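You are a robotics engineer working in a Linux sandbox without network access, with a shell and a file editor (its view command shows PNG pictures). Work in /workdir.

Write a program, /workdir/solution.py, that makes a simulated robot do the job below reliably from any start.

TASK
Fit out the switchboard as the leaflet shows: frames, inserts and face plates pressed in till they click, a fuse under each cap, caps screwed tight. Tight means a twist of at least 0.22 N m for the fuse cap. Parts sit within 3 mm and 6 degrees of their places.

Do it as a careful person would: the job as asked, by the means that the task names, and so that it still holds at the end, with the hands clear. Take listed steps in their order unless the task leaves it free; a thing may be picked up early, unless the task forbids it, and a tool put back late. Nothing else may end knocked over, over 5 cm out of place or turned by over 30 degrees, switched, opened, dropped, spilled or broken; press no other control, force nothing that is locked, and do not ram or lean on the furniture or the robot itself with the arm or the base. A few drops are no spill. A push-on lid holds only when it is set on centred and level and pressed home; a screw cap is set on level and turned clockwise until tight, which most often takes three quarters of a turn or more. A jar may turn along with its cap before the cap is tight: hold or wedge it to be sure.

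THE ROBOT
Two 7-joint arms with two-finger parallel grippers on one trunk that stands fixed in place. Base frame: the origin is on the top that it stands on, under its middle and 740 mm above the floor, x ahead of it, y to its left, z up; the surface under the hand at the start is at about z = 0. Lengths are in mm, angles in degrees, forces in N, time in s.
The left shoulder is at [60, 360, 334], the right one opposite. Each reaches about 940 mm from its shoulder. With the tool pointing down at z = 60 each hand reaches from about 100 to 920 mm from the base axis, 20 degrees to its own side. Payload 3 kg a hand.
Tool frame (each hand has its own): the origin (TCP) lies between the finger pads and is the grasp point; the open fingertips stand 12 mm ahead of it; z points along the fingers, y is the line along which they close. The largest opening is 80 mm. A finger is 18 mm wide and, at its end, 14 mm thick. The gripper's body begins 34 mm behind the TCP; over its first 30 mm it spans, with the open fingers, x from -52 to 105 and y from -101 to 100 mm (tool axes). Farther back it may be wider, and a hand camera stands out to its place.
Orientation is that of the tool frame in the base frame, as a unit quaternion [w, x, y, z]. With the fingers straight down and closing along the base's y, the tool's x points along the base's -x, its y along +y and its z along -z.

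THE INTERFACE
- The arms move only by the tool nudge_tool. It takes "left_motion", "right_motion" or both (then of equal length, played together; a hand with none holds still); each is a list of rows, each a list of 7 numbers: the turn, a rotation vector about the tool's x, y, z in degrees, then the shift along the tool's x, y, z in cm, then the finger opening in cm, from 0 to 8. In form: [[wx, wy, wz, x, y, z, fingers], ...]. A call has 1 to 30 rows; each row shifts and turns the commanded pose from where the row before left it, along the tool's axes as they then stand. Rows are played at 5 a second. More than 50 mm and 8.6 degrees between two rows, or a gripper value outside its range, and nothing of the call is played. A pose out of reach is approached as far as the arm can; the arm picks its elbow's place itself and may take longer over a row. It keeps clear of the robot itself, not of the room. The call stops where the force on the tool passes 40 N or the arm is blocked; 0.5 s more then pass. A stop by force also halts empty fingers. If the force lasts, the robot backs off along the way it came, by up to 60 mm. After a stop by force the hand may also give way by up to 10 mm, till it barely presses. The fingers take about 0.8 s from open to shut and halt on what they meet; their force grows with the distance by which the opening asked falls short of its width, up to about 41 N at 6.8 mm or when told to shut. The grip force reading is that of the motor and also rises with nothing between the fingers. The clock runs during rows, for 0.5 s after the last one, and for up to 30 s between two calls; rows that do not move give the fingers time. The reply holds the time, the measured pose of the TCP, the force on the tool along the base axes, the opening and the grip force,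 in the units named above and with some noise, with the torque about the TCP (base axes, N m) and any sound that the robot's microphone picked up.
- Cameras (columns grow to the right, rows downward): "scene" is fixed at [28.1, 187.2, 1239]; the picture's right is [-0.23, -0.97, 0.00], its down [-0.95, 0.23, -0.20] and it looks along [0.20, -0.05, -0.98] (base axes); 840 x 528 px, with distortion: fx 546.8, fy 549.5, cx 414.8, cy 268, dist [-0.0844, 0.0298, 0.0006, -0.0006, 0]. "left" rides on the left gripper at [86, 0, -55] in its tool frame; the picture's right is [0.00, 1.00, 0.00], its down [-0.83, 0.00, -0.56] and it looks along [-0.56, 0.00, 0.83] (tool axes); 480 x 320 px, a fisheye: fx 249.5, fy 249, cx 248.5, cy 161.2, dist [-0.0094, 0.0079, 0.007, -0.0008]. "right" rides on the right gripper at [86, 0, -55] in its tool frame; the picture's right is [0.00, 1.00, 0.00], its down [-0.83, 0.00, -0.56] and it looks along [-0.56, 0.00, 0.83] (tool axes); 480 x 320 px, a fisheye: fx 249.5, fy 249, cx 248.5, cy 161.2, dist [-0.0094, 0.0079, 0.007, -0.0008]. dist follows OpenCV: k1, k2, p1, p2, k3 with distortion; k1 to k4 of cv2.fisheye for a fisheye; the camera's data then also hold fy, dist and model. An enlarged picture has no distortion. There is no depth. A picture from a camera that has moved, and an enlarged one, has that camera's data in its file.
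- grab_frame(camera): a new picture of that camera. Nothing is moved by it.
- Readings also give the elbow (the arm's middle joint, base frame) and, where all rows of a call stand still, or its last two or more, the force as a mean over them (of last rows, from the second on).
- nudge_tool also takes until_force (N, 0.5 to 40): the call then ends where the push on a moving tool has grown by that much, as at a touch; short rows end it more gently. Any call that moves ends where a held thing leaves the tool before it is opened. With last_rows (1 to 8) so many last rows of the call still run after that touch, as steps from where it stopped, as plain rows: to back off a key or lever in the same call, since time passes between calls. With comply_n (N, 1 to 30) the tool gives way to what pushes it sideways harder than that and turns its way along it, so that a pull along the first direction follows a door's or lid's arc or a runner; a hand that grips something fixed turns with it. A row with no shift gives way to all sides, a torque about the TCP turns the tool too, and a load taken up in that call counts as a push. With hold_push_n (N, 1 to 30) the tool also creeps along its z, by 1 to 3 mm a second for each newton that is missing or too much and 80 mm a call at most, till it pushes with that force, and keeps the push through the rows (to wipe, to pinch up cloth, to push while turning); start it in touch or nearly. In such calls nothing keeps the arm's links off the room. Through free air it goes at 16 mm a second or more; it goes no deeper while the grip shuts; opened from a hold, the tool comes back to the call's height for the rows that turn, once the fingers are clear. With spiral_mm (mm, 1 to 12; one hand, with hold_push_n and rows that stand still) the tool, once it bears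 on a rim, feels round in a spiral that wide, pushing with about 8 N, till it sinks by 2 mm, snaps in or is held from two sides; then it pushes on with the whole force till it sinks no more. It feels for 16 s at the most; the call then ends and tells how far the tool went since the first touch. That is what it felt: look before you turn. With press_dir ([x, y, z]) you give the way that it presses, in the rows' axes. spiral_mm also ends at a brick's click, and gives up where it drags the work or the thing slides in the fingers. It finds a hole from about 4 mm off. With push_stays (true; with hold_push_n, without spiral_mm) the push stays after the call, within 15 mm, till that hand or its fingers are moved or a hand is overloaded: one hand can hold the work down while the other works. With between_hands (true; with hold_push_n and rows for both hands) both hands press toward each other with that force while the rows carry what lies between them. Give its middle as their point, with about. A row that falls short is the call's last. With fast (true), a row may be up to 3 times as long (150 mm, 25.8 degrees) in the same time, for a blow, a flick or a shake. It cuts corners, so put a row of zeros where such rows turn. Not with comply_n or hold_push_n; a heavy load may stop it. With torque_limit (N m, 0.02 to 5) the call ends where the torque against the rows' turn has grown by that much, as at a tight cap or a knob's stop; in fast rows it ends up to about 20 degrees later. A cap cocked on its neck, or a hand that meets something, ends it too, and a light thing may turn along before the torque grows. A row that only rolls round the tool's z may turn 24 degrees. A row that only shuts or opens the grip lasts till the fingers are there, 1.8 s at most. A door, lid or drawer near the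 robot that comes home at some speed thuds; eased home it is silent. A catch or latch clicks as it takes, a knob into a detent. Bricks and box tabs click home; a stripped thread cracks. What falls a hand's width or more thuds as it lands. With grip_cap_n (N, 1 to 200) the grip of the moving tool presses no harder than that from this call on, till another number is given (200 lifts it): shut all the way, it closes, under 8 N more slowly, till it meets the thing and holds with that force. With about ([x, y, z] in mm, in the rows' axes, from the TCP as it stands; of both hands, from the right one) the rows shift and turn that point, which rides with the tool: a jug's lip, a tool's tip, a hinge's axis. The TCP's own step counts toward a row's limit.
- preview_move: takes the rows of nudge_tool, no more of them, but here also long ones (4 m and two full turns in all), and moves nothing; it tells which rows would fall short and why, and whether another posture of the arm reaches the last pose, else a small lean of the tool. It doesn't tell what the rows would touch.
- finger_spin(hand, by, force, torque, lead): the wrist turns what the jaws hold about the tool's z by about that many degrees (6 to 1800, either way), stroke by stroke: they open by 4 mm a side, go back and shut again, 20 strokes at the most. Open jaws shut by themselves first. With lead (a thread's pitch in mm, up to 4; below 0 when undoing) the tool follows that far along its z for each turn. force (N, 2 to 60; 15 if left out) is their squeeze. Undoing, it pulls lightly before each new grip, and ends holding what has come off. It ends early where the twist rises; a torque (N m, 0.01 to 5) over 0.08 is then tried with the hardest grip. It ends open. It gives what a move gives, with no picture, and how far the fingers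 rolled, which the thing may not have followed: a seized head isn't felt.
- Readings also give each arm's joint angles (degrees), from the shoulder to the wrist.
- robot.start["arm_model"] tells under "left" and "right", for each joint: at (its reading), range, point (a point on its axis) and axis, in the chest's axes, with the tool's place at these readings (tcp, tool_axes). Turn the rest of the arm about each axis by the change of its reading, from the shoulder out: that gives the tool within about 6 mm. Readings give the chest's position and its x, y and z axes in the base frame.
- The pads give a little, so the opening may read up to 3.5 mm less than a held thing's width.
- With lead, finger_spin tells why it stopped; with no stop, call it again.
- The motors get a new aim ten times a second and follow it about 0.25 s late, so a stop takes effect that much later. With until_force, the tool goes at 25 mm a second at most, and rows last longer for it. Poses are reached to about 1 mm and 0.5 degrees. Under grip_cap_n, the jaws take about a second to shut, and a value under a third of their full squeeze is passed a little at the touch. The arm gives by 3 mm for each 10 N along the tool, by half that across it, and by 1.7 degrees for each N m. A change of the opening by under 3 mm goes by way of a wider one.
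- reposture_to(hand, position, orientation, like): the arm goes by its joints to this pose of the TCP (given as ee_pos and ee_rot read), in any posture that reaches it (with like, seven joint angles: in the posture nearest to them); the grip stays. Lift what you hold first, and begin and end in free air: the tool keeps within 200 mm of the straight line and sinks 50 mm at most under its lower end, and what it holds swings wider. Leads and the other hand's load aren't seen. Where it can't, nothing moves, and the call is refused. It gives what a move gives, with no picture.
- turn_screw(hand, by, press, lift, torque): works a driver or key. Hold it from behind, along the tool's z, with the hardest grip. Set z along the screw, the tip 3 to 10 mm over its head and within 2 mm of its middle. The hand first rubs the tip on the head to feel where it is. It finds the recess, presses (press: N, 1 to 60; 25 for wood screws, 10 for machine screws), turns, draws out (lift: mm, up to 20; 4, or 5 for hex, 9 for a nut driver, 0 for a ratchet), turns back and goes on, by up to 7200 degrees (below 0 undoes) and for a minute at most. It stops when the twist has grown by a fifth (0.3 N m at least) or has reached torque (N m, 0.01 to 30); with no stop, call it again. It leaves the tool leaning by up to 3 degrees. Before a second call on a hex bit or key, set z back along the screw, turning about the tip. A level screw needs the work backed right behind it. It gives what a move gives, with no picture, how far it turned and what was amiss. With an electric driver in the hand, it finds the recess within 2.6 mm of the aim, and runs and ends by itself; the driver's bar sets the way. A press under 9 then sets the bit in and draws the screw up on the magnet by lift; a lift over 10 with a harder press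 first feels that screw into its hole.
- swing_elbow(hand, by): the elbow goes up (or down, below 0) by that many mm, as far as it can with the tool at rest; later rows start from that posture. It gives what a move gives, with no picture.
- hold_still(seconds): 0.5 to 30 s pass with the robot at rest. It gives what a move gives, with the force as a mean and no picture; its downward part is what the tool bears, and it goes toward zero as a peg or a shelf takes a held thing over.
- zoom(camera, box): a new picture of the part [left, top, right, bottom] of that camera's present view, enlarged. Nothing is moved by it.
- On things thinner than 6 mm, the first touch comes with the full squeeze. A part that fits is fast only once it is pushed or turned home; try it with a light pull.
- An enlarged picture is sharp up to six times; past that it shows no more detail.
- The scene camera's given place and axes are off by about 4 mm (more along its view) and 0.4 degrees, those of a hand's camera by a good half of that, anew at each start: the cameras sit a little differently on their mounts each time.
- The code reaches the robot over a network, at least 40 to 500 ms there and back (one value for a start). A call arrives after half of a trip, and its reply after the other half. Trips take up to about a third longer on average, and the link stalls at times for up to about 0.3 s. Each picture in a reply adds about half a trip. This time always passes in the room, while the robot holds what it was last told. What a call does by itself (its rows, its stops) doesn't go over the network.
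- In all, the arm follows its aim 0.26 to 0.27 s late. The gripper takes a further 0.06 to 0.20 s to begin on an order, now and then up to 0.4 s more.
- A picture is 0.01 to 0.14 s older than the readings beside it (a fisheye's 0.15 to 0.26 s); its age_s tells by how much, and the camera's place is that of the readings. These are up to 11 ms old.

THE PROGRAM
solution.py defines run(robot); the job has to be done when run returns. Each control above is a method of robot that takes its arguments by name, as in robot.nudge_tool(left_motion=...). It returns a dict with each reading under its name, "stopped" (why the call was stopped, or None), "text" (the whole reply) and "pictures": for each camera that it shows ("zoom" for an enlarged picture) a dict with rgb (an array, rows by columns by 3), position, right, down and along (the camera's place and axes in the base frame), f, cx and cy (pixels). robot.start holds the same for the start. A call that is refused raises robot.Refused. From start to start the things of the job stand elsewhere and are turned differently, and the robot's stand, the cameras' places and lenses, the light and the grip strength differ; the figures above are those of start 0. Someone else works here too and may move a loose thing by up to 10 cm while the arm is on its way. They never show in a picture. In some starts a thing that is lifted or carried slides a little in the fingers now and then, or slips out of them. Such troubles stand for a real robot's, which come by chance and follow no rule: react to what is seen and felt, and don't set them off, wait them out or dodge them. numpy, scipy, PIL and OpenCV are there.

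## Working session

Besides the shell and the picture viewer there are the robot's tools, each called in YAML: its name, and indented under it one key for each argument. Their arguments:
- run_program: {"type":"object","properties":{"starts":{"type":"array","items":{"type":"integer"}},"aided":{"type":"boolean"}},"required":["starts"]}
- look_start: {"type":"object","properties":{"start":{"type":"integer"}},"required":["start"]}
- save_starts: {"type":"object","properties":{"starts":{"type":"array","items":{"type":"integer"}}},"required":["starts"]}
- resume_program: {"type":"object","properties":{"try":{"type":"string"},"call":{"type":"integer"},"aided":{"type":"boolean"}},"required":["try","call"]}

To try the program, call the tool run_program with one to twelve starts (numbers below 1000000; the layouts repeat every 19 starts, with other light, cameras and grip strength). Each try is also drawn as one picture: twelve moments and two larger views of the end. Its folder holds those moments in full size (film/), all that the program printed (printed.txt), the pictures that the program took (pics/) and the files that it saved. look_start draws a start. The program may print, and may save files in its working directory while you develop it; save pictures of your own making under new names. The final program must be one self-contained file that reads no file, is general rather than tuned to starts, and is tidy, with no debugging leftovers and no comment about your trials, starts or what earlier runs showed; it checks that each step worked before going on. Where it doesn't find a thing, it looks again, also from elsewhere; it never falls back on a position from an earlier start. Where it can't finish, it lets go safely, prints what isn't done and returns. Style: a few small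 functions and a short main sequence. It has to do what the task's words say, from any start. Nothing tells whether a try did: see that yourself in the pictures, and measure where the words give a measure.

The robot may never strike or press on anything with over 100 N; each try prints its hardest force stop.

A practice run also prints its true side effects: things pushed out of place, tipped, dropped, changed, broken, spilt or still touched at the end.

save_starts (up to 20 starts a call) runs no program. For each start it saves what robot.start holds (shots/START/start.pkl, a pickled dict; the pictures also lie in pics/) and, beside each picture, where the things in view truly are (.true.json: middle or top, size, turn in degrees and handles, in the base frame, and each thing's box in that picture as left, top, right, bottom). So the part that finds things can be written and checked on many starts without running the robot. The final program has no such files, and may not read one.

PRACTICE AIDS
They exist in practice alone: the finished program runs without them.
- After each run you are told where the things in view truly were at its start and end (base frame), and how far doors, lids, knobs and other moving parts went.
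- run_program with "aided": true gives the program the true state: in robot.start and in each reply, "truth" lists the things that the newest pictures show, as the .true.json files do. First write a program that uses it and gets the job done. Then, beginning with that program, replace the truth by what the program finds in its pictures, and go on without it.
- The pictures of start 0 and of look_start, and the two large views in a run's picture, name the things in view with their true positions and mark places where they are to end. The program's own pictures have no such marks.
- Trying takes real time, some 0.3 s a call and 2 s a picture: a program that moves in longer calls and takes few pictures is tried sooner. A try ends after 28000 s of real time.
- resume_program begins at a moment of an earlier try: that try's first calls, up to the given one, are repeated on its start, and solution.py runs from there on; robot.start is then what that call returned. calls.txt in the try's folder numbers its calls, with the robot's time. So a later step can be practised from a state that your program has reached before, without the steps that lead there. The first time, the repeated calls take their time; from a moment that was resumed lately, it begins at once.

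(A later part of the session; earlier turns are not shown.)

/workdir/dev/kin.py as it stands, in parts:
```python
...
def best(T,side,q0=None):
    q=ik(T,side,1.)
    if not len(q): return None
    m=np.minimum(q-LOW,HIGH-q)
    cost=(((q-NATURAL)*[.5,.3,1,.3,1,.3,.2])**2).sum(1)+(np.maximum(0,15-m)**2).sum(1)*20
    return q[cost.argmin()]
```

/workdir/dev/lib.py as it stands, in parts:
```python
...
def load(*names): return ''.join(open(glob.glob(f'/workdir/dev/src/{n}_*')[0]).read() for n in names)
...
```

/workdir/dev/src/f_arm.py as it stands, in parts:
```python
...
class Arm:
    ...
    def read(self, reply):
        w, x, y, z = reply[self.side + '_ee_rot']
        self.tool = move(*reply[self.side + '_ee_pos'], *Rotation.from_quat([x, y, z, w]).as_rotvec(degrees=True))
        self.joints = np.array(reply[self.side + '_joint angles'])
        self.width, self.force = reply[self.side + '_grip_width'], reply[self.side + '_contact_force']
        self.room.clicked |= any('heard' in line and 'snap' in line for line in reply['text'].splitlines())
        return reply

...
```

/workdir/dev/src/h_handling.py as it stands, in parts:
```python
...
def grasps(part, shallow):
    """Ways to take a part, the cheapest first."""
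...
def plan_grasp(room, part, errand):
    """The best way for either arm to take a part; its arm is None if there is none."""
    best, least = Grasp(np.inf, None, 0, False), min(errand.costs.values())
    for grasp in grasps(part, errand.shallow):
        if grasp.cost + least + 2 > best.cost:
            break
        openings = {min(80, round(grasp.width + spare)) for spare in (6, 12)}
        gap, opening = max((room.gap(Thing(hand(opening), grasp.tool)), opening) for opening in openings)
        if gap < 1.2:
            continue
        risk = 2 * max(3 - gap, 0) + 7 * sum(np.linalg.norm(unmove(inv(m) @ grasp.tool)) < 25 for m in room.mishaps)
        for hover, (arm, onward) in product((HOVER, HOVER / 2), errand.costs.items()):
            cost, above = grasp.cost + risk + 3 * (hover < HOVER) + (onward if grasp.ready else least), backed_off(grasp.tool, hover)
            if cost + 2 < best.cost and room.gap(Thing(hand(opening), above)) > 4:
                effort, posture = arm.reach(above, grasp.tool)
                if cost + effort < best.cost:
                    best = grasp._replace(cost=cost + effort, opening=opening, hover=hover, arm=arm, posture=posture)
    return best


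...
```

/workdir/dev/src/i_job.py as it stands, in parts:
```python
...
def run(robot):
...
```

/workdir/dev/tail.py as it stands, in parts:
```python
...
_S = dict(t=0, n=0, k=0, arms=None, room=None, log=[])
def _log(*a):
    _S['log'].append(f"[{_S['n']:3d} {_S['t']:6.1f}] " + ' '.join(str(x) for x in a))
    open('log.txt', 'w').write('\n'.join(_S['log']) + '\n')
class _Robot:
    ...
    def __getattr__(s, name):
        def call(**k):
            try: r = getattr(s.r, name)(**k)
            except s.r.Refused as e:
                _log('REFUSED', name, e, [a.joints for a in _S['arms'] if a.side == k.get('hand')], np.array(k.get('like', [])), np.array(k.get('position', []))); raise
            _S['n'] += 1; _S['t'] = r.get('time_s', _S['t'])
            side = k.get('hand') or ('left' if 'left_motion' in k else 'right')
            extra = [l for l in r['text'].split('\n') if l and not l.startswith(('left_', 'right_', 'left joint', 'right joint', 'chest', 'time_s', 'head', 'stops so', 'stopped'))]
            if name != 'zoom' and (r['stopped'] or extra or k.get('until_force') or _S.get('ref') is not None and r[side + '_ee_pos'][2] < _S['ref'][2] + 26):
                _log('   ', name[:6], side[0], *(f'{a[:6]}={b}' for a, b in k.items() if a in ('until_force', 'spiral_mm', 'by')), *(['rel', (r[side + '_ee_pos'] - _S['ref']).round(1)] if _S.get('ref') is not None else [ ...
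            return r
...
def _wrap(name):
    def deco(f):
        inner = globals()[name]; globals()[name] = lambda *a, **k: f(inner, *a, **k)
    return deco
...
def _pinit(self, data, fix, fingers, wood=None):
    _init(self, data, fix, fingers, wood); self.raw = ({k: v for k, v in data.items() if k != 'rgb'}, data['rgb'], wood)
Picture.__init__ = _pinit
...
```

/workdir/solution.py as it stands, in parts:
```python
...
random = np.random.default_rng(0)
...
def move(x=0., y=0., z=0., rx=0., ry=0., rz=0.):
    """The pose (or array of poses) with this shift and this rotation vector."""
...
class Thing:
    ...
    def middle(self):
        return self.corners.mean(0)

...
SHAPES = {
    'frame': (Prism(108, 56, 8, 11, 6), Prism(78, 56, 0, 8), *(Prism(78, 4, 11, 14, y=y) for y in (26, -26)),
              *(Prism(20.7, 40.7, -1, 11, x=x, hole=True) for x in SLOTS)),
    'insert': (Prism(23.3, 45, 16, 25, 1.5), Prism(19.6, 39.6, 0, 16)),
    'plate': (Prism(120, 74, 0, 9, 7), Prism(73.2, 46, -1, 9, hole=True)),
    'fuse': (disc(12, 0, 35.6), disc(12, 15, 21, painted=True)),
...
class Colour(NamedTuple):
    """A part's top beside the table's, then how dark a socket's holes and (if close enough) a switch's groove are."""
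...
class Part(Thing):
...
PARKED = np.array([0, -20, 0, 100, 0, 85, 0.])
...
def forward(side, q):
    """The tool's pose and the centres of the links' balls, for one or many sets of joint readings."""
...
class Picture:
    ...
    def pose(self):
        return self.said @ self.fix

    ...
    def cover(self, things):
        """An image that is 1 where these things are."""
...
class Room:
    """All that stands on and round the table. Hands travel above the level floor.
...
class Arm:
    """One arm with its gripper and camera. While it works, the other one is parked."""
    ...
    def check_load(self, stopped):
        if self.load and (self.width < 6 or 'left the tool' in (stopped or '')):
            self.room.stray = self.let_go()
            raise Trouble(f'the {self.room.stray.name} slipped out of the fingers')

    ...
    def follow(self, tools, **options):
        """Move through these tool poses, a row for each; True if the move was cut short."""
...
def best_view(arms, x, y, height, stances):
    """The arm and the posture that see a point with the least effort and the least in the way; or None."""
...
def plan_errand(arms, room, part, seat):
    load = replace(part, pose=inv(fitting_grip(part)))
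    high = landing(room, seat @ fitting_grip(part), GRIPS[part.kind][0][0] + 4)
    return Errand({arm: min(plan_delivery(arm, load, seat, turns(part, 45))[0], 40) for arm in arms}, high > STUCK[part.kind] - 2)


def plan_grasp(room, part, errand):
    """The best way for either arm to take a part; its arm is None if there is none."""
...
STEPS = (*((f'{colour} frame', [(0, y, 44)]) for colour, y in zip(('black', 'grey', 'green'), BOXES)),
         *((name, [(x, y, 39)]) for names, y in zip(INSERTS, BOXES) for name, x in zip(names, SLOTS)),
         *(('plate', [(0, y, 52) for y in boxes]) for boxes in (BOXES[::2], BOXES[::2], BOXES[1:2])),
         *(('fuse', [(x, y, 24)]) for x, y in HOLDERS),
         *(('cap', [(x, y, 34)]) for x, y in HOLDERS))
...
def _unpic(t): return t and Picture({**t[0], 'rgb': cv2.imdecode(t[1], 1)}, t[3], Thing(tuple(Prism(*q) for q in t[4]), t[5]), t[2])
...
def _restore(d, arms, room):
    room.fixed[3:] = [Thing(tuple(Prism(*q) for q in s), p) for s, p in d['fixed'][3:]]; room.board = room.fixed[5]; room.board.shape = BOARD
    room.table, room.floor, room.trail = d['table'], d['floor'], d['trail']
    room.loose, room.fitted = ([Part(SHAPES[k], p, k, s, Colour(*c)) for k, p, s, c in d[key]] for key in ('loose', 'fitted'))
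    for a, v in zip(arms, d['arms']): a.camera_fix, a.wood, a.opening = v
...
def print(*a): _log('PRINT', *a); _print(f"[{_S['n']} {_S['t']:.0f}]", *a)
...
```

```bash
cd /workdir; cat > /tmp/t1.py <<'EOF'
import sys, pickle, time, glob
sys.path.insert(0, '/workdir')
import os; os.chdir('/tmp')
from solution import *
import solution as S
class R:
    start = None
def mk(d):
    room = Room()
    arms = []
    for side in ('left', 'right'):
        a = Arm.__new__(Arm); a.robot, a.side, a.room = None, side, room
        a.opening, a.load, a.camera_fix, a.wood, a.way = 80., None, move(), None, []
        a.joints = PARKED.copy(); a.tool = a.aim = forward(side, PARKED)[0]; a.width = 80
        arms.append(a)
    arms[0].other, arms[1].other = arms[1], arms[0]
    S._restore(d, arms, room)
    return arms, room
if __name__ == '__main__':
  for f in sorted(glob.glob('/workdir/runs/036_start*/state00.pkl'))[int(sys.argv[1])::2]:
    d = pickle.load(open(f, 'rb')); arms, room = mk(d)
    out = []
    t = time.time()
    for name, places in STEPS:
        seat = room.board.pose @ move(*places[0])
        c = [p for p in room.loose if p.name == name]
        if not c: out.append(name + ':none'); continue
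        part = c[0]
        t1 = time.time()
        e = plan_errand(arms, room, part, seat); g = plan_grasp(room, part, e)
        out.append(f"{name[:4]}:{g.arm and g.arm.side[0]}{g.cost:.0f}{'' if g.ready else 'S'}{'h' if e.shallow else ''}({time.time()-t1:.1f})")
        room.loose.remove(part); part.pose = seat; room.fitted.append(part)
    t1 = time.time(); n = 0
    for side in (0, 120, 240):
        n += best_view(arms, *room.board.middle[:2], 380, list(product((36, 24), (side, side - 20, side + 20)))) is not None
    print(f[14:26], ' '.join(out), 'views', n, '%.1f' % (time.time() - t1))
EOF
dev/py /tmp/t1.py 0 & dev/py /tmp/t1.py 1; wait
```

```text
[0 0] 036_start42/ blac:r7(2.1) grey:r20(1.5) gree:r23S(8.1) sock:r7(0.4) sock:r7(0.3) sock:l28S(8.1) swit:r7(0.3) pilo:l24S(14.4) swit:r9(0.4) blan:r7(0.3) bell:r35S(5.3) blan:r22S(1.0) plat:l7(0.2) plat:l7(0.3) plat:l8h(0.3) fuse:l6(6.4) fuse:l6(1.9) cap:r9(3.7) cap:r22S(26.0) views 3 0.9
[0 0] 036_start44/ blac:l21S(1.2) grey:l31S(21.7) gree:l15(0.3) sock:r10(0.3) sock:r9(0.3) sock:r26S(6.3) swit:r8(0.4) pilo:r7(0.3) swit:r13(0.5) blan:r7(0.3) bell:l14(0.5) blan:r8(0.4) plat:l21S(1.1) plat:l20S(0.7) plat:l19Sh(0.4) fuse:l6(2.0) fuse:l9(1.6) cap:l6(2.1) cap:r6(1.8) views 3 0.9
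[0 0] 036_start46/ blac:l21S(1.2) grey:l32S(23.8) gree:l22(3.3) sock:r7(0.5) sock:r8(0.7) sock:r8(0.4) swit:r7(0.2) pilo:r10(0.6) swit:r9(0.4) blan:r8(0.4) bell:r7(0.5) blan:r9(0.4) plat:l21S(1.2) plat:l20S(0.5) plat:l20Sh(0.5) fuse:r6(1.7) fuse:l26S(19.2) cap:l6(2.3) cap:r7(1.9) views 3 1.1
[0 0] 036_start48/ blac:l29S(23.6) grey:l21S(1.1) gree:l9(0.2) sock:r7(0.2) sock:r7(0.3) sock:r11(0.5) swit:l22S(1.3) pilo:r10(0.5) swit:r8(0.4) blan:l9(0.5) bell:l16(0.7) blan:r9(0.4) plat:l21S(0.9) plat:l20S(0.5) plat:l19Sh(0.5) fuse:r6(1.9) fuse:r6(1.9) cap:r6(1.1) cap:r6(1.8) views 3 0.9
[0 0] 036_start50/ blac:l29S(11.7) grey:l25S(8.9) gree:r37S(15.2) sock:r8(0.3) sock:r7(0.2) sock:r32S(6.0) swit:r7(0.3) pilo:r14(0.5) swit:r7(0.3) blan:r23S(4.3) bell:l12(0.6) blank:none plat:l20S(0.3) plat:l21S(0.8) plat:l22Sh(0.7) fuse:l6(1.4) fuse:r7(3.2) cap:l7(2.4) cap:r40S(29.7) views 3 0.7
[0 0] 036_start52/ blac:l21S(1.2) grey:l32S(10.0) gree:l11(0.4) sock:r7(0.2) sock:l21S(1.3) sock:l22S(1.2) swit:r8(0.3) pilo:r9(0.4) swit:r13(0.4) blan:r7(0.3) bell:r7(0.3) blan:r7(0.3) plat:l21S(0.8) plat:l20S(0.5) plat:l21Sh(0.8) fuse:l6(2.6) fuse:r8(2.1) cap:l10(5.7) cap:r6(1.5) views 3 0.9
[0 0] 036_start43/ blac:l30S(23.2) grey:l22S(2.8) gree:l21(2.4) sock:r7(0.2) sock:r14(0.3) sock:r17(0.5) swit:r44S(7.0) pilo:r7(0.4) swit:r22S(1.3) blan:r21S(0.6) bell:r7(0.3) blank:none plat:l21S(0.7) plat:l20S(0.4) plat:l22Sh(1.6) fuse:l6(6.4) fuse:r6(2.3) cap:l22S(6.8) cap:l7(2.2) views 3 1.0
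[0 0] 036_start45/ blac:r7(0.3) grey:r7(0.3) gree:r24S(2.2) sock:r9(0.4) sock:r8(0.3) sock:r37S(16.8) swit:r38S(5.9) pilo:r7(0.3) swit:r14(0.6) blan:r7(0.2) bell:l23S(4.8) blan:r9(0.3) plat:l7(0.3) plat:l7(0.2) plat:l22Sh(1.4) fuse:l6(2.0) fuse:l7(1.9) cap:r23S(41.7) cap:l7(1.4) views 3 1.0
[0 0] 036_start47/ blac:l6(0.4) grey:l8(0.3) gree:r31S(9.9) sock:r7(0.3) sock:r26S(16.5) sock:r25(8.8) swit:r23S(1.6) pilo:l7(0.4) swit:l9(0.7) blan:r10(0.4) bell:l31S(22.5) blan:r21S(1.3) plat:l7(0.3) plat:r7(0.3) plat:r22Sh(1.9) fuse:l7(2.7) fuse:l7(1.8) cap:r10(2.3) cap:r20S(3.7) views 3 1.2
[0 0] 036_start49/ blac:l39S(11.5) grey:l21S(1.2) gree:l23(6.0) sock:r7(0.3) sock:r9(0.4) sock:r7(0.3) swit:l31S(15.7) pilo:r9(0.4) swit:r7(0.4) blan:l7(0.4) bell:l32S(3.6) blan:r7(0.3) plat:l20S(0.5) plat:l20S(0.5) plat:l19Sh(0.6) fuse:l6(1.7) fuse:l6(2.2) cap:l6(2.2) cap:l12(4.4) views 3 1.1
[0 0] 036_start51/ blac:r7(0.4) grey:r24S(10.0) gree:l12(0.4) sock:r8(0.4) sock:r8(0.3) sock:l23S(7.2) swit:r6(0.2) pilo:r29S(15.8) swit:r8(0.3) blan:l23S(3.0) bell:r16(0.5) blan:l14(0.4) plat:l7(0.2) plat:l7(0.2) plat:l8h(0.3) fuse:r7(1.3) fuse:l23(20.3) cap:r28S(65.2) cap:l22S(40.3) views 3 0.9
```

```bash
cd /workdir; cat > /tmp/t2.py <<'EOF'
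import sys; sys.path.insert(0, '/tmp')
from t1 import *
import cProfile, pstats
d = pickle.load(open('/workdir/runs/036_start51/state00.pkl', 'rb')); arms, room = mk(d)
seat = room.board.pose @ move(38, -178.1, 34)
part = [p for p in room.loose if p.name == 'cap'][1]
e = plan_errand(arms, room, part, seat)
print(len(grasps(part, False)))
cProfile.run('g = plan_grasp(room, part, e)', '/tmp/prof')
print(g.cost, g.tool, part.middle)
pstats.Stats('/tmp/prof').sort_stats('cumtime').print_stats(16)
EOF
dev/py /tmp/t2.py | cut -c1-150
```

```text
[0 0] 2664
[0 0] 21.153786905472153 [[  -0.5    -0.87   -0.    338.  ]
 [  -0.87    0.5     0.   -422.33]
 [   0.      0.     -1.     24.3 ]
 [   0.      0.      0.      1.  ]] [ 338.   -422.33   15.  ]
Mon Dec 21 23:31:28 2026    /tmp/prof

         12044834 function calls (12018040 primitive calls) in 34.319 seconds

   Ordered by: cumulative time
   List reduced from 232 to 16 due to restriction <16>

   ncalls  tottime  percall  cumtime  percall filename:lineno(function)
        1    0.000    0.000   34.319   34.319 {built-in method builtins.exec}
        1    0.000    0.000   34.319   34.319 <string>:1(<module>)
        1    0.000    0.000   34.319   34.319 /workdir/solution.py:1537(<lambda>)
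        1    0.000    0.000   34.319   34.319 /workdir/solution.py:1592(_)
        1    0.063    0.063   34.317   34.317 /workdir/solution.py:1166(plan_grasp)
     1714    0.120    0.000   18.713    0.011 /workdir/solution.py:783(reach)
   169462    3.223    0.000   15.927    0.000 /workdir/solution.py:144(distance)
     3298    0.108    0.000   14.887    0.005 /workdir/solution.py:647(gap)
     1807    0.414    0.000   13.992    0.008 /workdir/solution.py:770(link_gap)
     1583    0.004    0.000    9.624    0.006 {built-in method builtins.max}
     2376    0.015    0.000    9.620    0.004 /workdir/solution.py:1173(<genexpr>)
    69258    0.119    0.000    8.471    0.000 /workdir/solution.py:651(<genexpr>)
    26182    4.530    0.000    7.801    0.000 /workdir/solution.py:77(depth)
    92344    0.117    0.000    6.166    0.000 /workdir/solution.py:650(<genexpr>)
   894204    5.653    0.000    5.653    0.000 {method 'reduce' of 'numpy.ufunc' objects}
     3614    0.684    0.000    4.932    0.001 /workdir/solution.py:265(forward)
```

```bash
cd /workdir; python - <<'EOF'
p='dev/src/h_handling.py'; s=open(p).read()
s=s.replace("""    for grasp in grasps(part, errand.shallow):
        if grasp.cost + least + 2 > best.cost:
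""","""    for n, grasp in enumerate(grasps(part, errand.shallow)):
        if grasp.cost + least + 2 + n / 60 > best.cost:
""")
open(p,'w').write(s)
EOF
dev/build; dev/py /tmp/t1.py 0 | cut -c1-330 & dev/py /tmp/t1.py 1 | cut -c1-330; wait
```

```text
1637 solution.py
[0 0] 036_start42/ blac:r7(0.9) grey:r20(1.4) gree:r23S(5.1) sock:r7(0.4) sock:r7(0.3) sock:l28S(5.5) swit:r7(0.4) pilo:l24S(8.2) swit:r9(0.5) blan:r7(0.3) bell:r39(5.7) blan:r22S(1.0) plat:l7(0.3) plat:l7(0.3) plat:l8h(0.4) fuse:l6(6.3) fuse:l6(1.9) cap:r9(3.7) cap:r22S(9.9) views 3 1.0
[0 0] 036_start44/ blac:l21S(1.1) grey:l33S(17.0) gree:l15(0.4) sock:r10(0.3) sock:r9(0.4) sock:r26S(2.6) swit:r8(0.3) pilo:r7(0.3) swit:r13(0.5) blan:r7(0.3) bell:l14(0.5) blan:r8(0.4) plat:l21S(1.0) plat:l20S(0.4) plat:l19Sh(0.4) fuse:l6(2.2) fuse:l9(1.5) cap:l6(1.3) cap:r6(1.5) views 3 0.9
[0 0] 036_start46/ blac:l21S(1.0) grey:l34S(17.0) gree:l22(2.8) sock:r7(0.2) sock:r8(0.3) sock:r8(0.3) swit:r7(0.3) pilo:r10(0.6) swit:r9(0.5) blan:r8(0.4) bell:r7(0.3) blan:r9(0.5) plat:l21S(0.8) plat:l20S(0.5) plat:l20Sh(0.5) fuse:r6(1.5) fuse:l32S(9.0) cap:l6(1.5) cap:r7(1.5) views 3 1.1
[0 0] 036_start48/ blac:l29S(13.7) grey:l21S(0.9) gree:l9(0.3) sock:r7(0.2) sock:r7(0.3) sock:r11(0.4) swit:l22S(0.8) pilo:r10(0.5) swit:r8(0.4) blan:l9(0.4) bell:l16(0.7) blan:r9(0.4) plat:l21S(0.5) plat:l20S(0.5) plat:l19Sh(0.4) fuse:r6(1.7) fuse:r6(1.5) cap:r6(1.4) cap:r6(1.2) views 3 0.9
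[0 0] 036_start50/ blac:l29S(6.1) grey:l25S(5.7) gree:r37S(12.1) sock:r8(0.4) sock:r7(0.3) sock:r35S(5.2) swit:r7(0.3) pilo:r14(0.6) swit:r7(0.4) blan:r23S(2.5) bell:l12(0.7) blank:none plat:l20S(0.4) plat:l21S(0.6) plat:l22Sh(0.6) fuse:l6(1.5) fuse:r7(2.6) cap:l7(2.4) cap:l46S(12.4) views 3 0.9
[0 0] 036_start52/ blac:l21S(1.1) grey:l35S(12.0) gree:l11(0.4) sock:r7(0.3) sock:l21S(0.9) sock:l22S(0.6) swit:r8(0.3) pilo:r9(0.4) swit:r13(0.5) blan:r7(0.4) bell:r7(0.4) blan:r7(0.3) plat:l21S(0.5) plat:l20S(0.5) plat:l21Sh(0.9) fuse:l6(2.0) fuse:r8(1.7) cap:l10(5.2) cap:r6(1.7) views 3 1.0
[0 0] 036_start43/ blac:l30S(12.6) grey:l22S(2.2) gree:l21(1.6) sock:r7(0.3) sock:r14(0.4) sock:r17(0.5) swit:r44S(6.3) pilo:r7(0.5) swit:r22S(0.9) blan:r21S(0.7) bell:r7(0.3) blank:none plat:l21S(0.6) plat:l20S(0.5) plat:l22Sh(0.7) fuse:l6(7.7) fuse:r6(2.3) cap:l22S(1.8) cap:l7(2.5) views 3 0.9
[0 0] 036_start45/ blac:r7(0.3) grey:r7(0.3) gree:r24S(1.1) sock:r9(0.3) sock:r8(0.4) sock:r37S(16.7) swit:r40S(5.2) pilo:r7(0.3) swit:r14(0.5) blan:r7(0.3) bell:l23S(3.5) blan:r9(0.4) plat:l7(0.3) plat:l7(0.2) plat:l22Sh(0.9) fuse:l6(1.6) fuse:l7(1.7) cap:r25(15.1) cap:l7(0.9) views 3 1.0
[0 0] 036_start47/ blac:l6(0.2) grey:l8(0.3) gree:r31S(4.5) sock:r7(0.4) sock:r26S(7.9) sock:r25(4.9) swit:r23S(1.0) pilo:l7(0.4) swit:l9(0.3) blan:r10(0.3) bell:l31S(16.1) blan:r21S(1.2) plat:l7(0.3) plat:r7(0.3) plat:r22Sh(0.9) fuse:l7(1.7) fuse:l7(1.8) cap:r10(2.1) cap:r20S(1.9) views 3 1.2
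[0 0] 036_start49/ blac:l39S(10.3) grey:l21S(1.1) gree:l23(3.8) sock:r7(0.3) sock:r9(0.4) sock:r7(0.3) swit:l31S(10.3) pilo:r9(0.5) swit:r7(0.4) blan:l7(0.4) bell:l32S(3.2) blan:r7(0.4) plat:l20S(0.5) plat:l20S(0.5) plat:l19Sh(0.4) fuse:l6(1.0) fuse:l6(1.5) cap:l6(1.3) cap:l12(4.0) views 3 0.9
[0 0] 036_start51/ blac:r7(0.4) grey:r24S(5.8) gree:l12(0.3) sock:r8(0.3) sock:r8(0.3) sock:l23S(3.9) swit:r6(0.2) pilo:r29S(12.7) swit:r8(0.3) blan:l23S(2.0) bell:r16(0.6) blan:l14(0.5) plat:l7(0.2) plat:l7(0.2) plat:l8h(0.4) fuse:r7(1.8) fuse:l23(5.7) cap:r33(28.6) cap:r24S(12.4) views 3 0.9
```

```bash
cd /workdir; sed -i 's|n / 60 > best.cost|n / 150 > best.cost|' dev/src/h_handling.py
cat > dev/inj.py <<'EOF'

# ---- dev only: a short job, with parts let go on the way, to practise finding them again
STEPS = (STEPS[0], *STEPS[3:6], ('plate', [(0, 86, 52)]), STEPS[15], STEPS[17])
_rep = Arm.reposture
def _irep(self, tool, like):
    rng = _S.setdefault('rng', np.random.default_rng(int(abs(self.room.board.pose[0, 3]) * 1000))) if self.load else None
    if self.load and _S.get('drops', 0) > 0 and rng.random() < .4:
        _S['drops'] -= 1
        q = self.joints + rng.uniform(0.1, 1) * (like - self.joints)
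        if abs(like - self.joints).max() > 6: _rep(self, forward(self.side, q)[0], q)
        _log('INJECT', self.tool[:3, 3])
        self.opening = min(80, self.width + 8); load, self.load = self.load, None
        self.follow([self.aim]); self.load = load
        self.check_load('left the tool')
    return _rep(self, tool, like)
Arm.reposture = _irep
@_wrap('do_step')
def _(f, arms, room, name, places):
    _S['drops'] = 1
    try: f(arms, room, name, places)
    except Trouble as why:
        print('GAVE UP', why); room.stray = None
        if name in ('black frame', 'socket', 'fuse'): raise
EOF
python - <<'EOF'
s = open('/workdir/dev/tail.py').read()
s = s.replace("            _S['n'] += 1; _S['t']", "            if r.get('truth'): _S['truth'] = r['truth']\n            _S['n'] += 1; _S['t']")
s = s.replace("data['rgb'], wood)", "data['rgb'], wood); self.raw[0]['truth'] = _S.get('truth')")
open('/workdir/dev/tail.py', 'w').write(s)
EOF
cat dev/src/[a-i]_*.py dev/tail.py dev/inj.py > solution.py; python -c "import solution"
```

```text
(no output)
```

run_program:
  starts: [41,49,42]
  aided: true

```text
start 41: the program ran to its end; ended at 2316 s after 898 calls; force stops 0; side effects: none; picture: runs/038_start41/film.png
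truly, at the start (base frame, mm): cartridge fuse middle [429.0, -231.0, 18.0], turned 2.0 degrees; cartridge fuse middle [340.0, -136.0, 18.0], turned -106.0 degrees; black mounting frame middle [-17.0, 507.0, 7.0], turned 166.0 degrees; socket insert middle [103.0, 36.0, 13.0], turned -15.0 degrees; socket insert middle [139.0, 147.0, 13.0], turned -131.0 degrees; socket insert middle [461.0, 98.0, 13.0], turned 39.0 degrees; face plate middle [464.0, 481.0, 5.0], turned -99.0 degrees; grey mounting frame middle [245.0, 668.0, 7.0], turned 5.0 degrees; switch insert middle [356.0, -43.0, 13.0], turned -111.0 degrees; pilot lamp middle [176.0, 230.0, 13.0], turned -46.0 degrees; switch insert middle [234.0, -46.0, 13.0], turned -166.0 degrees; face plate middle [290.0, 848.0, 5.0], turned 61.0 degrees; green mounting frame middle [201.0, 521.0, 7.0], turned -73.0 degrees; blank insert middle [439.0, 323.0, 13.0], turned 54.0 degrees; bell push middle [190.0, 34.0, 13.0], turned 2.0 degrees; blank insert middle [351.0, -219.0, 13.0], turned -9.0 degrees
truly, at the end (base frame, mm): cartridge fuse middle [429.0, -231.0, 18.0], turned 2.0 degrees; cartridge fuse middle [340.0, -136.0, 18.0], turned -106.0 degrees; black mounting frame middle [92.0, 580.0, 7.0], turned 146.0 degrees; socket insert middle [103.0, 36.0, 13.0], turned -15.0 degrees; socket insert middle [139.0, 147.0, 13.0], turned -131.0 degrees; socket insert middle [461.0, 98.0, 13.0], turned 39.0 degrees; face plate middle [464.0, 481.0, 5.0], turned -99.0 degrees; grey mounting frame middle [245.0, 668.0, 7.0], turned 5.0 degrees; switch insert middle [356.0, -43.0, 13.0], turned -111.0 degrees; pilot lamp middle [176.0, 230.0, 13.0], turned -46.0 degrees; switch insert middle [234.0, -46.0, 13.0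], turned -166.0 degrees; face plate middle [290.0, 848.0, 5.0], turned 61.0 degrees; green mounting frame middle [201.0, 521.0, 7.0], turned -73.0 degrees; blank insert middle [439.0, 323.0, 13.0], turned 54.0 degrees; bell push middle [190.0, 34.0, 13.0], turned 2.0 degrees; blank insert middle [351.0, -219.0, 13.0], turned -9.0 degrees
[75 175] the black frame slipped out of the fingers; trying again
[120 267] no clear way for the left arm; trying again
[165 382] no clear way for the left arm; trying again
[211 503] no clear way for the left arm; trying again
[257 619] no clear way for the left arm; trying again
[302 733] no clear way for the left arm; trying again
[348 850] no clear way for the left arm; trying again
[393 966] no clear way for the left arm; trying again
[439 1089] no clear way for the left arm; trying again
[485 1204] no clear way for the left arm; trying again
[530 1324] no clear way for the left arm; trying again
[576 1440] no clear way for the left arm; trying again
[621 1554] no clear way for the left arm; trying again
[667 1685] no clear way for the left arm; trying again
[712 1807] no clear way for the left arm; trying again
[758 1928] no clear way for the left arm; trying again
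[804 2046] no clear way for the left arm; trying again
[850 2162] no clear way for the left arm; trying again
[896 2279] no clear way for the left arm; trying again
[896 2279] GAVE UP the black frame could not be fitted
[896 2279] Stopped: the black frame could not be fitted. Not fitted: black frame, socket, socket, socket, plate, fuse, cap.
fitted 0 calls 898 sim 2315.7 real 2337 cpu 1131 rss 417

start 49: the program ran to its end; ended at 1809 s after 512 calls; force stops 0; side effects: none; picture: runs/038_start49/film.png
truly, at the start (base frame, mm): cartridge fuse middle [493.0, 204.0, 18.0], turned 68.0 degrees; cartridge fuse middle [525.0, 49.0, 18.0], turned -177.0 degrees; black mounting frame middle [114.0, 491.0, 7.0], turned -180.0 degrees; socket insert middle [445.0, 231.0, 13.0], turned -128.0 degrees; socket insert middle [454.0, -140.0, 13.0], turned 126.0 degrees; socket insert middle [526.0, -201.0, 13.0], turned -53.0 degrees; face plate middle [471.0, 441.0, 5.0], turned -89.0 degrees; grey mounting frame middle [234.0, 707.0, 7.0], turned -110.0 degrees; switch insert middle [184.0, -255.0, 13.0], turned 10.0 degrees; pilot lamp middle [164.0, 110.0, 13.0], turned -112.0 degrees; switch insert middle [268.0, -26.0, 13.0], turned -53.0 degrees; face plate middle [493.0, 549.0, 5.0], turned -107.0 degrees; green mounting frame middle [276.0, 482.0, 7.0], turned 104.0 degrees; blank insert middle [286.0, -130.0, 13.0], turned -143.0 degrees; bell push middle [101.0, -12.0, 13.0], turned 82.0 degrees; blank insert middle [397.0, -110.0, 13.0], turned -102.0 degrees
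truly, at the end (base frame, mm): cartridge fuse middle [493.0, 204.0, 18.0], turned 68.0 degrees; cartridge fuse middle [525.0, 49.0, 18.0], turned -177.0 degrees; black mounting frame middle [257.0, 522.0, 16.0], turned 113.0 degrees; socket insert middle [445.0, 231.0, 13.0], turned -128.0 degrees; socket insert middle [454.0, -140.0, 13.0], turned 126.0 degrees; socket insert middle [526.0, -201.0, 13.0], turned -53.0 degrees; face plate middle [471.0, 441.0, 5.0], turned -89.0 degrees; grey mounting frame middle [234.0, 707.0, 7.0], turned -110.0 degrees; switch insert middle [184.0, -255.0, 13.0], turned 10.0 degrees; pilot lamp middle [164.0, 110.0, 13.0], turned -112.0 degrees; switch insert middle [268.0, -26.0, 13.0], turned -53.0 degrees; face plate middle [493.0, 549.0, 5.0], turned -107.0 degrees; green mounting frame middle [276.0, 482.0, 7.0], turned 104.0 degrees; blank insert middle [286.0, -130.0, 13.0], turned -143.0 degrees; bell push middle [101.0, -12.0, 13.0], turned 82.0 degrees; blank insert middle [397.0, -110.0, 13.0], turned -102.0 degrees
[77 206] the black frame slipped out of the fingers; trying again
[107 275] no clear way for the left arm; trying again
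[135 372] no clear way for the left arm; trying again
[163 468] no clear way for the left arm; trying again
[191 559] no clear way for the left arm; trying again
[219 654] no clear way for the left arm; trying again
[247 747] no clear way for the left arm; trying again
[275 841] no clear way for the left arm; trying again
[303 938] no clear way for the left arm; trying again
[331 1035] no clear way for the left arm; trying again
[359 1128] no clear way for the left arm; trying again
[387 1221] no clear way for the left arm; trying again
[415 1315] no clear way for the left arm; trying again
[443 1411] no clear way for the left arm; trying again
[477 1549] no clear way for the left arm; trying again
[478 1581] no clear way for the left arm; trying again
[479 1613] no clear way for the left arm; trying again
[480 1644] no clear way for the left arm; trying again
[510 1775] no clear way for the left arm; trying again
[510 1775] GAVE UP the black frame could not be fitted
[510 1775] Stopped: the black frame could not be fitted. Not fitted: black frame, socket, socket, socket, plate, fuse, cap.
fitted 0 calls 511 sim 1808.5 real 1983 cpu 1084 rss 635

start 42: the program ran to its end; ended at 1740 s after 561 calls; force stops 0; side effects: none; picture: runs/038_start42/film.png
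truly, at the start (base frame, mm): cartridge fuse middle [451.0, -87.0, 18.0], turned -139.0 degrees; cartridge fuse middle [454.0, -18.0, 18.0], turned 71.0 degrees; black mounting frame middle [341.0, 191.0, 7.0], turned -157.0 degrees; socket insert middle [423.0, -537.0, 13.0], turned -77.0 degrees; socket insert middle [485.0, -249.0, 13.0], turned -140.0 degrees; face plate middle [527.0, 130.0, 5.0], turned -83.0 degrees; grey mounting frame middle [238.0, 385.0, 7.0], turned -130.0 degrees; switch insert middle [368.0, -631.0, 13.0], turned -129.0 degrees; pilot lamp middle [249.0, -311.0, 13.0], turned -164.0 degrees; switch insert middle [301.0, -628.0, 13.0], turned -46.0 degrees; face plate middle [465.0, 231.0, 5.0], turned -90.0 degrees; green mounting frame middle [162.0, 197.0, 7.0], turned 23.0 degrees; blank insert middle [570.0, -549.0, 13.0], turned -102.0 degrees; bell push middle [152.0, -479.0, 13.0], turned -123.0 degrees; blank insert middle [512.0, -137.0, 13.0], turned 39.0 degrees; face plate middle [570.0, 366.0, 5.0], turned 132.0 degrees
truly, at the end (base frame, mm): cartridge fuse middle [497.0, -92.0, 6.0], turned -95.0 degrees; cartridge fuse middle [454.0, -18.0, 18.0], turned 71.0 degrees; black mounting frame middle [340.0, 28.0, 51.0], turned -90.0 degrees; socket insert middle [423.0, -537.0, 13.0], turned -77.0 degrees; socket insert middle [102.0, -202.0, 13.0], turned 0.0 degrees; socket insert middle [154.0, -99.0, 13.0], turned 136.0 degrees; face plate middle [527.0, 130.0, 5.0], turned -83.0 degrees; grey mounting frame middle [238.0, 385.0, 7.0], turned -130.0 degrees; switch insert middle [368.0, -631.0, 13.0], turned -129.0 degrees; pilot lamp middle [249.0, -311.0, 13.0], turned -164.0 degrees; switch insert middle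 [301.0, -628.0, 13.0], turned -46.0 degrees; face plate middle [465.0, 231.0, 5.0], turned -90.0 degrees; green mounting frame middle [162.0, 197.0, 7.0], turned 23.0 degrees; blank insert middle [570.0, -549.0, 13.0], turned -102.0 degrees; bell push middle [152.0, -479.0, 13.0], turned -123.0 degrees; blank insert middle [512.0, -137.0, 13.0], turned 39.0 degrees
[78 156] the black frame slipped out of the fingers; trying again
[130 256] the socket slipped out of the fingers; trying again
[152 308] the socket is not between the fingers; trying again
[199 419] no clear way for the right arm; trying again
[216 482] no clear way for the right arm; trying again
[255 613] no clear way for the right arm; trying again
[272 672] no clear way for the right arm; trying again
[289 739] no clear way for the right arm; trying again
[329 863] no clear way for the right arm; trying again
[346 920] no clear way for the right arm; trying again
[363 982] no clear way for the right arm; trying again
[380 1046] no clear way for the right arm; trying again
[397 1115] no clear way for the right arm; trying again
[436 1246] no clear way for the right arm; trying again
[475 1374] no clear way for the right arm; trying again
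[492 1436] no clear way for the right arm; trying again
[509 1501] no clear way for the right arm; trying again
[526 1562] no clear way for the right arm; trying again
[543 1625] no clear way for the right arm; trying again
[560 1706] no clear way for the right arm; trying again
[560 1706] GAVE UP the socket could not be fitted
[560 1706] Stopped: the socket could not be fitted. Not fitted: socket, socket, socket, plate, fuse, cap.
fitted 1 calls 561 sim 1739.5 real 1732 cpu 829 rss 629
```

```bash
cd /workdir; dev/log 038_start41 55 125; echo; dev/log 038_start49 70 110; echo; dev/log 038_start42 70 220
```

```text
64 found black frame [-18. 506. 0. 0. 0. 76.4] score 0.48 [-0.37 -0. -0.33 -0.16 nan]
64 grasp left cost 38 w 56 68 STAGE z [-0.14 -0.59 -0.79] hover 55 [-116. -0. 15. 169. -20. 48. -6.] cpu 11.7
67 measure black frame [0.84 -0.37 -0. -0. 0. -0.11] sup 0.78
69 nudge_ l until_=5 [-8.8, 539.3, 17.7] F [0.5, 0.2, 0.0] w 67.9 
73 INJECT [109.7 603.1 80.1]
75 PRINT the black frame slipped out of the fingers; trying again
76 RECOVER black frame [87.8 576.6 62.8 1.6 1.1 51.7]
82 locate 082_13 88 576 3 None cpu 0.6
89 locate 089_14 -102 576 3 None cpu 2.1
97 locate 097_15 88 386 3 None cpu 1.6
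107 locate 107_16 88 766 3 None cpu 3.2
115 locate 115_17 278 576 3 None cpu 3.9
120 route left 30 NONE cpu 11.0 [-97.7 -5.7 -35.8 139.8 -19.7 87.6 -70.7] [111.56 9.13 27. 133.07 13.16 94.44 14.5] [1.3 -20. -1. 100. -0.5 85.1 0.2] None
120 route left 250 NONE cpu 37.0 [-97.7 -5.7 -35.8 139.8 -19.7 87.6 -70.7] [111.56 9.13 27. 133.07 13.16 94.44 14.5] [1.3 -20. -1. 100. -0.5 85.1 0.2] None
120 PRINT no clear way for the left arm; trying again
121 RECOVER black frame [87.8 576.6 62.8 1.6 1.1 51.7]

70 nudge_ l until_=5 [115.5, 524.4, 18.3] F [0.8, 0.5, -0.1] w 67.9 
74 route left 30 5 cpu 8.9 [-59.9 -10. -19.7 171.8 4.7 54.5 7.7] [73.61 52.4 -35.11 101.24 -19.4 9.69 -105.5] [0.2 -19.8 -0.1 99.9 -0.1 85.1 0.1] black frame
75 INJECT [279.7 515.9 111.6]
77 PRINT the black frame slipped out of the fingers; trying again
78 RECOVER black frame [255.1 497.1 88.9 3.1 -9.5 37.9]
88 locate 088_13 341 196 3 None cpu 7.6
95 locate 095_14 254 496 3 None cpu 1.9
103 locate 103_15 254 686 3 None cpu 0.5
107 route left 30 NONE cpu 11.5 [-59.4 -11.1 -18.6 142.6 -11.6 85.4 -78.7] [146.02 -18.71 29.05 158.95 18.66 92.78 -24.5] [0.2 -19.8 -0.1 99.9 -0.1 85.1 0.1] None
107 route left 250 NONE cpu 38.1 [-59.4 -11.1 -18.6 142.6 -11.6 85.4 -78.7] [146.02 -18.71 29.05 158.95 18.66 92.78 -24.5] [0.2 -19.8 -0.1 99.9 -0.1 85.1 0.1] None
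107 PRINT no clear way for the left arm; trying again
108 RECOVER black frame [255.1 497.1 88.9 3.1 -9.5 37.9]

71 nudge_ l until_=5 [341.0, 189.7, 15.2] F [-0.3, -0.7, 0.3] w 33.8 
76 INJECT [343.8 41.6 108.5]
78 PRINT the black frame slipped out of the fingers; trying again
79 RECOVER black frame [343.8 41.5 94.1 0.1 0.1 174.3]
88 locate 088_13 340 -105 3 [338.5 36. 50.8 -1.6 -2.5 179.] cpu 22.5
88 recovered [338.5 36. 50.8 -1.6 -2.5 179.] middle [338.4 35.81 57.81]
88 grasp left cost 4 w 28.3 34 ready z [0.02 0.03 -1.] hover 55 [41. 4. 8. 151. -6. 25. -36.] cpu 1.1
92 measure black frame [-0. -0.33 -0. 0. 0. 0.86] sup 0.75
94 nudge_ l until_=5 [338.7, 35.3, 65.5] F [0.5, 0.2, 0.3] w 33.9 
100 measure black frame [-0.21 -0.21 -0. 0.11 0.19 -0.42] sup 0.70
100 seat [0.2 0.4 0.04 0.09 -0.01 -0.06] level 58.8
102 nudge_ l until_=5 rel [0.5 0.8 10.] F [0.1, -0.3, 0.2] w 27.0 
103 repost l rel [0.1 -0.2 9.] F [0.6, -0.9, -1.0] w 27.0 
104 repost l rel [0.3 -0.4 5.1] F [-0.4, 0.3, -0.3] w 27.0 
105 nudge_ l until_=8 rel [0.1 -0.1 -0.] F [-0.7, -0.3, 0.1] w 27.0 row 6: F changed by as much as was heard: snap
106 nudge_ l rel [-0.7 0.2 -0.] F [0.6, 0.1, -0.1] w 35.2 
106 STEP socket (24.5, 86, 39) rss 622
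118 found socket [485.4 -250.3 0. 0. 0. 131.4] score 0.85 [-0.32 -0.05 0.62 1.22 nan]
118 grasp left cost 3 w 45 57 ready z [0. 0. -1.] hover 55 [52. 53. 4. 75. -4. 52. 8.] cpu 0.4
122 measure socket [-0.82 0.27 -0. -0. -0. -0.97] sup 0.82
122 colour [-0.3 -0.17 0.46 1.76 -0.01]
124 nudge_ l until_=5 [485.3, -249.1, 24.9] F [0.2, -0.6, 0.4] w 57.1 
128 INJECT [427.3 -89.9 114.9]
130 PRINT the socket slipped out of the fingers; trying again
131 RECOVER socket [426.8 -90. 90.8 0.5 0.8 161.4]
142 locate 142_21 340 -105 3 [473.2 -89.8 18.1 -57.6 -58.9 -32.3] cpu 15.7
142 recovered [473.2 -89.8 18.1 -57.6 -58.9 -32.3] middle [467.77 -78.73 20.02]
142 grasp right cost 41 w 45 57 STAGE z [0.08 -0.74 -0.67] hover 55 [56. 36. -10. 108. -30. 73. -65.] cpu 0.7
147 measure socket [0.01 1.22 0. 0. 0. 1.04] sup 0.50
149 nudge_ r until_=5 [465.9, -67.1, 39.7] F [0.6, 0.1, 0.6] w 57.0 
152 PRINT the socket is not between the fingers; trying again
153 RECOVER socket [473.4 -88.5 18.1 -57. -59.3 -31.4]
163 locate 163_26 340 -105 3 [463.4 -111.1 8.4 -47.8 -72.2 -49.2] cpu 20.0
163 recovered [463.4 -111.1 8.4 -47.8 -72.2 -49.2] middle [457.91 -99.95 9.89]
163 grasp left cost 49 w 45 51 STAGE z [0.02 -0.15 -0.99] hover 55 [38. 30. 9. 121. 2. 22. -18.] cpu 1.2
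167 measure socket [0.67 -1.52 -0. 0. -0. -2.55] sup 0.77
169 nudge_ l until_=5 [455.4, -92.7, 26.5] F [0.4, 0.4, -0.4] w 51.5 
172 route left 30 4 cpu 3.9 [36. 30.2 11.9 120.6 0.1 23.2 -20.] [-15.14 65.71 65.81 150.83 5.8 1.8 74.5] [0.2 -20. -0.2 100. 0. 85. 0.3] socket
176 measure socket [-0.19 -0.29 0. -0.06 -0.01 0.34] sup 0.80
178 nudge_ l until_=4 [160.9, -95.6, 34.4] F [0.1, 0.7, 0.0] w 44.5 
179 nudge_ l until_=3 [159.8, -95.5, 28.2] F [-0.1, 0.2, 1.6] w 44.5 row 8: F changed by as much as was
181 set down [154.6 -99.9 1.7 6.9 -16.5 44.9] UNSURE
181 RECOVER socket [154.6 -99.9 1.7 6.9 -16.5 44.9]
193 locate 193_32 340 -105 3 None cpu 5.5
199 route right 30 NONE cpu 5.6 [58.7 12.2 14. 114.8 3.3 90.7 79.1] [96.27 -50.51 20.68 168.67 -10.27 74.08 -3.5] [0.5 -20. -0.5 99.8 -0.1 85.1 0.3] None
199 route right 250 NONE cpu 21.6 [58.7 12.2 14. 114.8 3.3 90.7 79.1] [96.27 -50.51 20.68 168.67 -10.27 74.08 -3.5] [0.5 -20. -0.5 99.8 -0.1 85.1 0.3] None
199 PRINT no clear way for the right arm; trying again
200 RECOVER socket [154.6 -99.9 1.7 6.9 -16.5 44.9]
210 locate 210_33 340 -105 3 None cpu 4.4
216 route right 30 NONE cpu 5.6 [58.6 12.2 14. 114.8 3.3 90.8 79.3] [96.27 -50.51 20.68 168.67 -10.27 74.08 -3.5] [0.3 -19.9 -0.3 99.7 -0.3 85.2 0.1] None
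216 route right 250 NONE cpu 20.6 [58.6 12.2 14. 114.8 3.3 90.8 79.3] [96.27 -50.51 20.68 168.67 -10.27 74.08 -3.5] [0.3 -19.9 -0.3 99.7 -0.3 85.2 0.1] None
216 PRINT no clear way for the right arm; trying again
217 RECOVER socket [154.6 -99.9 1.7 6.9 -16.5 44.9]
```

```bash
cd /workdir; cat > dev/off.py <<'EOF'
"""offline helpers: rebuild arms/room from a saved state, load saved locate inputs"""
import sys, pickle, time, glob, os
sys.path.insert(0, '/workdir'); os.chdir('/tmp')
from solution import *
import solution as S
from builtins import print
def mk(d):
    room = Room(); arms = []
    for k, side in enumerate(('left', 'right')):
        a = Arm.__new__(Arm); a.robot, a.side, a.room = None, side, room
        a.opening, a.load, a.camera_fix, a.wood, a.way = 80., None, move(), None, []
        a.joints = PARKED.copy(); a.tool = a.aim = forward(side, PARKED)[0]; a.width = 80
        arms.append(a)
    arms[0].other, arms[1].other = arms[1], arms[0]
    S._restore(d, arms, room); S._S['arms'] = arms
    return arms, room
def case(f):
    d = pickle.load(open(f if f[0] == '/' else glob.glob('/workdir/runs/' + f)[0], 'rb')); arms, room = mk(d['state'])
    part = Part(SHAPES[d['kind']], d['pose'], d['kind'], .5, Colour(*d['colour']))
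    return arms, room, part, [(S._unpic(a), S._unpic(b)) for a, b in d['pairs']], d['where']
def rgb(p): return ((p.shade / 16) ** 2).clip(0, 255).astype('u1')
def sheet(ims, cols, name, w=520):
    ims = [np.dstack([(i * 255).clip(0, 255).astype('u1')] * 3) if i.ndim == 2 else i for i in ims]
    ims = [cv2.resize(i, (w, int(w * i.shape[0] / i.shape[1])), interpolation=cv2.INTER_AREA) for i in ims]
    h = max(i.shape[0] for i in ims); ims = [np.pad(i, ((0, h - i.shape[0]), (0, 2), (0, 0))) for i in ims]
    ims += [0 * ims[0]] * (-len(ims) % cols)
    cv2.imwrite(name, np.vstack([np.hstack(ims[k:k + cols]) for k in range(0, len(ims), cols)])[..., ::-1])
EOF
cat > /tmp/t3.py <<'EOF'
from off import *
ims = []
for f in ('038_start41/locate082*', '038_start49/locate095*', '038_start42/locate142*'):
    arms, room, part, pairs, where = case(f)
    print([p.shade.shape for p, _ in pairs], [p.pose[:3, 3] for p, _ in pairs])
    ims += [rgb(p) for p, _ in pairs]
    if 'start41' in f: ims += [p.cover(room) * .5 + p.table * .5 for p, _ in pairs]
print(pairs[0][0].raw[0]['truth'][:2])
sheet(ims, 3, '/tmp/a.png')
EOF
dev/py /tmp/t3.py
```

```text
[(480, 480, 3), (480, 480, 3), (480, 480, 3)] [array([309.37, 577.31, 305.03]), array([ 47.14, 794.32, 304.2 ]), array([-81.48, 430.53, 303.29])]
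[(480, 480, 3), (480, 480, 3), (480, 480, 3)] [array([479.38, 496.26, 308.5 ]), array([143.22, 691.2 , 308.19]), array([217.22, 275.92, 309.07])]
[(480, 480, 3), (480, 480, 3), (480, 480, 3)] [array([ 566.46, -106.59,  309.91]), array([228.1,  91.2, 309.2]), array([ 166.97, -250.32,  310.6 ])]Traceback (most recent call last):
  File "/tmp/t3.py", line 8, in <module>
    print(pairs[0][0].raw[0]['truth'][:2])
          ~~~~~~~~~~~~~~~~~~~~~~~~~~~^^^^
TypeError: 'NoneType' object is not subscriptable
```

View /tmp/a.png

```text
The path /tmp/a.png does not exist. Please provide a valid path.
```

```bash
cd /workdir; sed -i '/truth/d' /tmp/t3.py; dev/py /tmp/t3.py >/dev/null; grep -n "truth" dev/tail.py | cut -c1-200
```

```text
17:            if r.get('truth'): _S['truth'] = r['truth']
59:    _init(self, data, fix, fingers, wood); self.raw = ({k: v for k, v in data.items() if k != 'rgb'}, data['rgb'], wood); self.raw[0]['truth'] = _S.get('truth')
```

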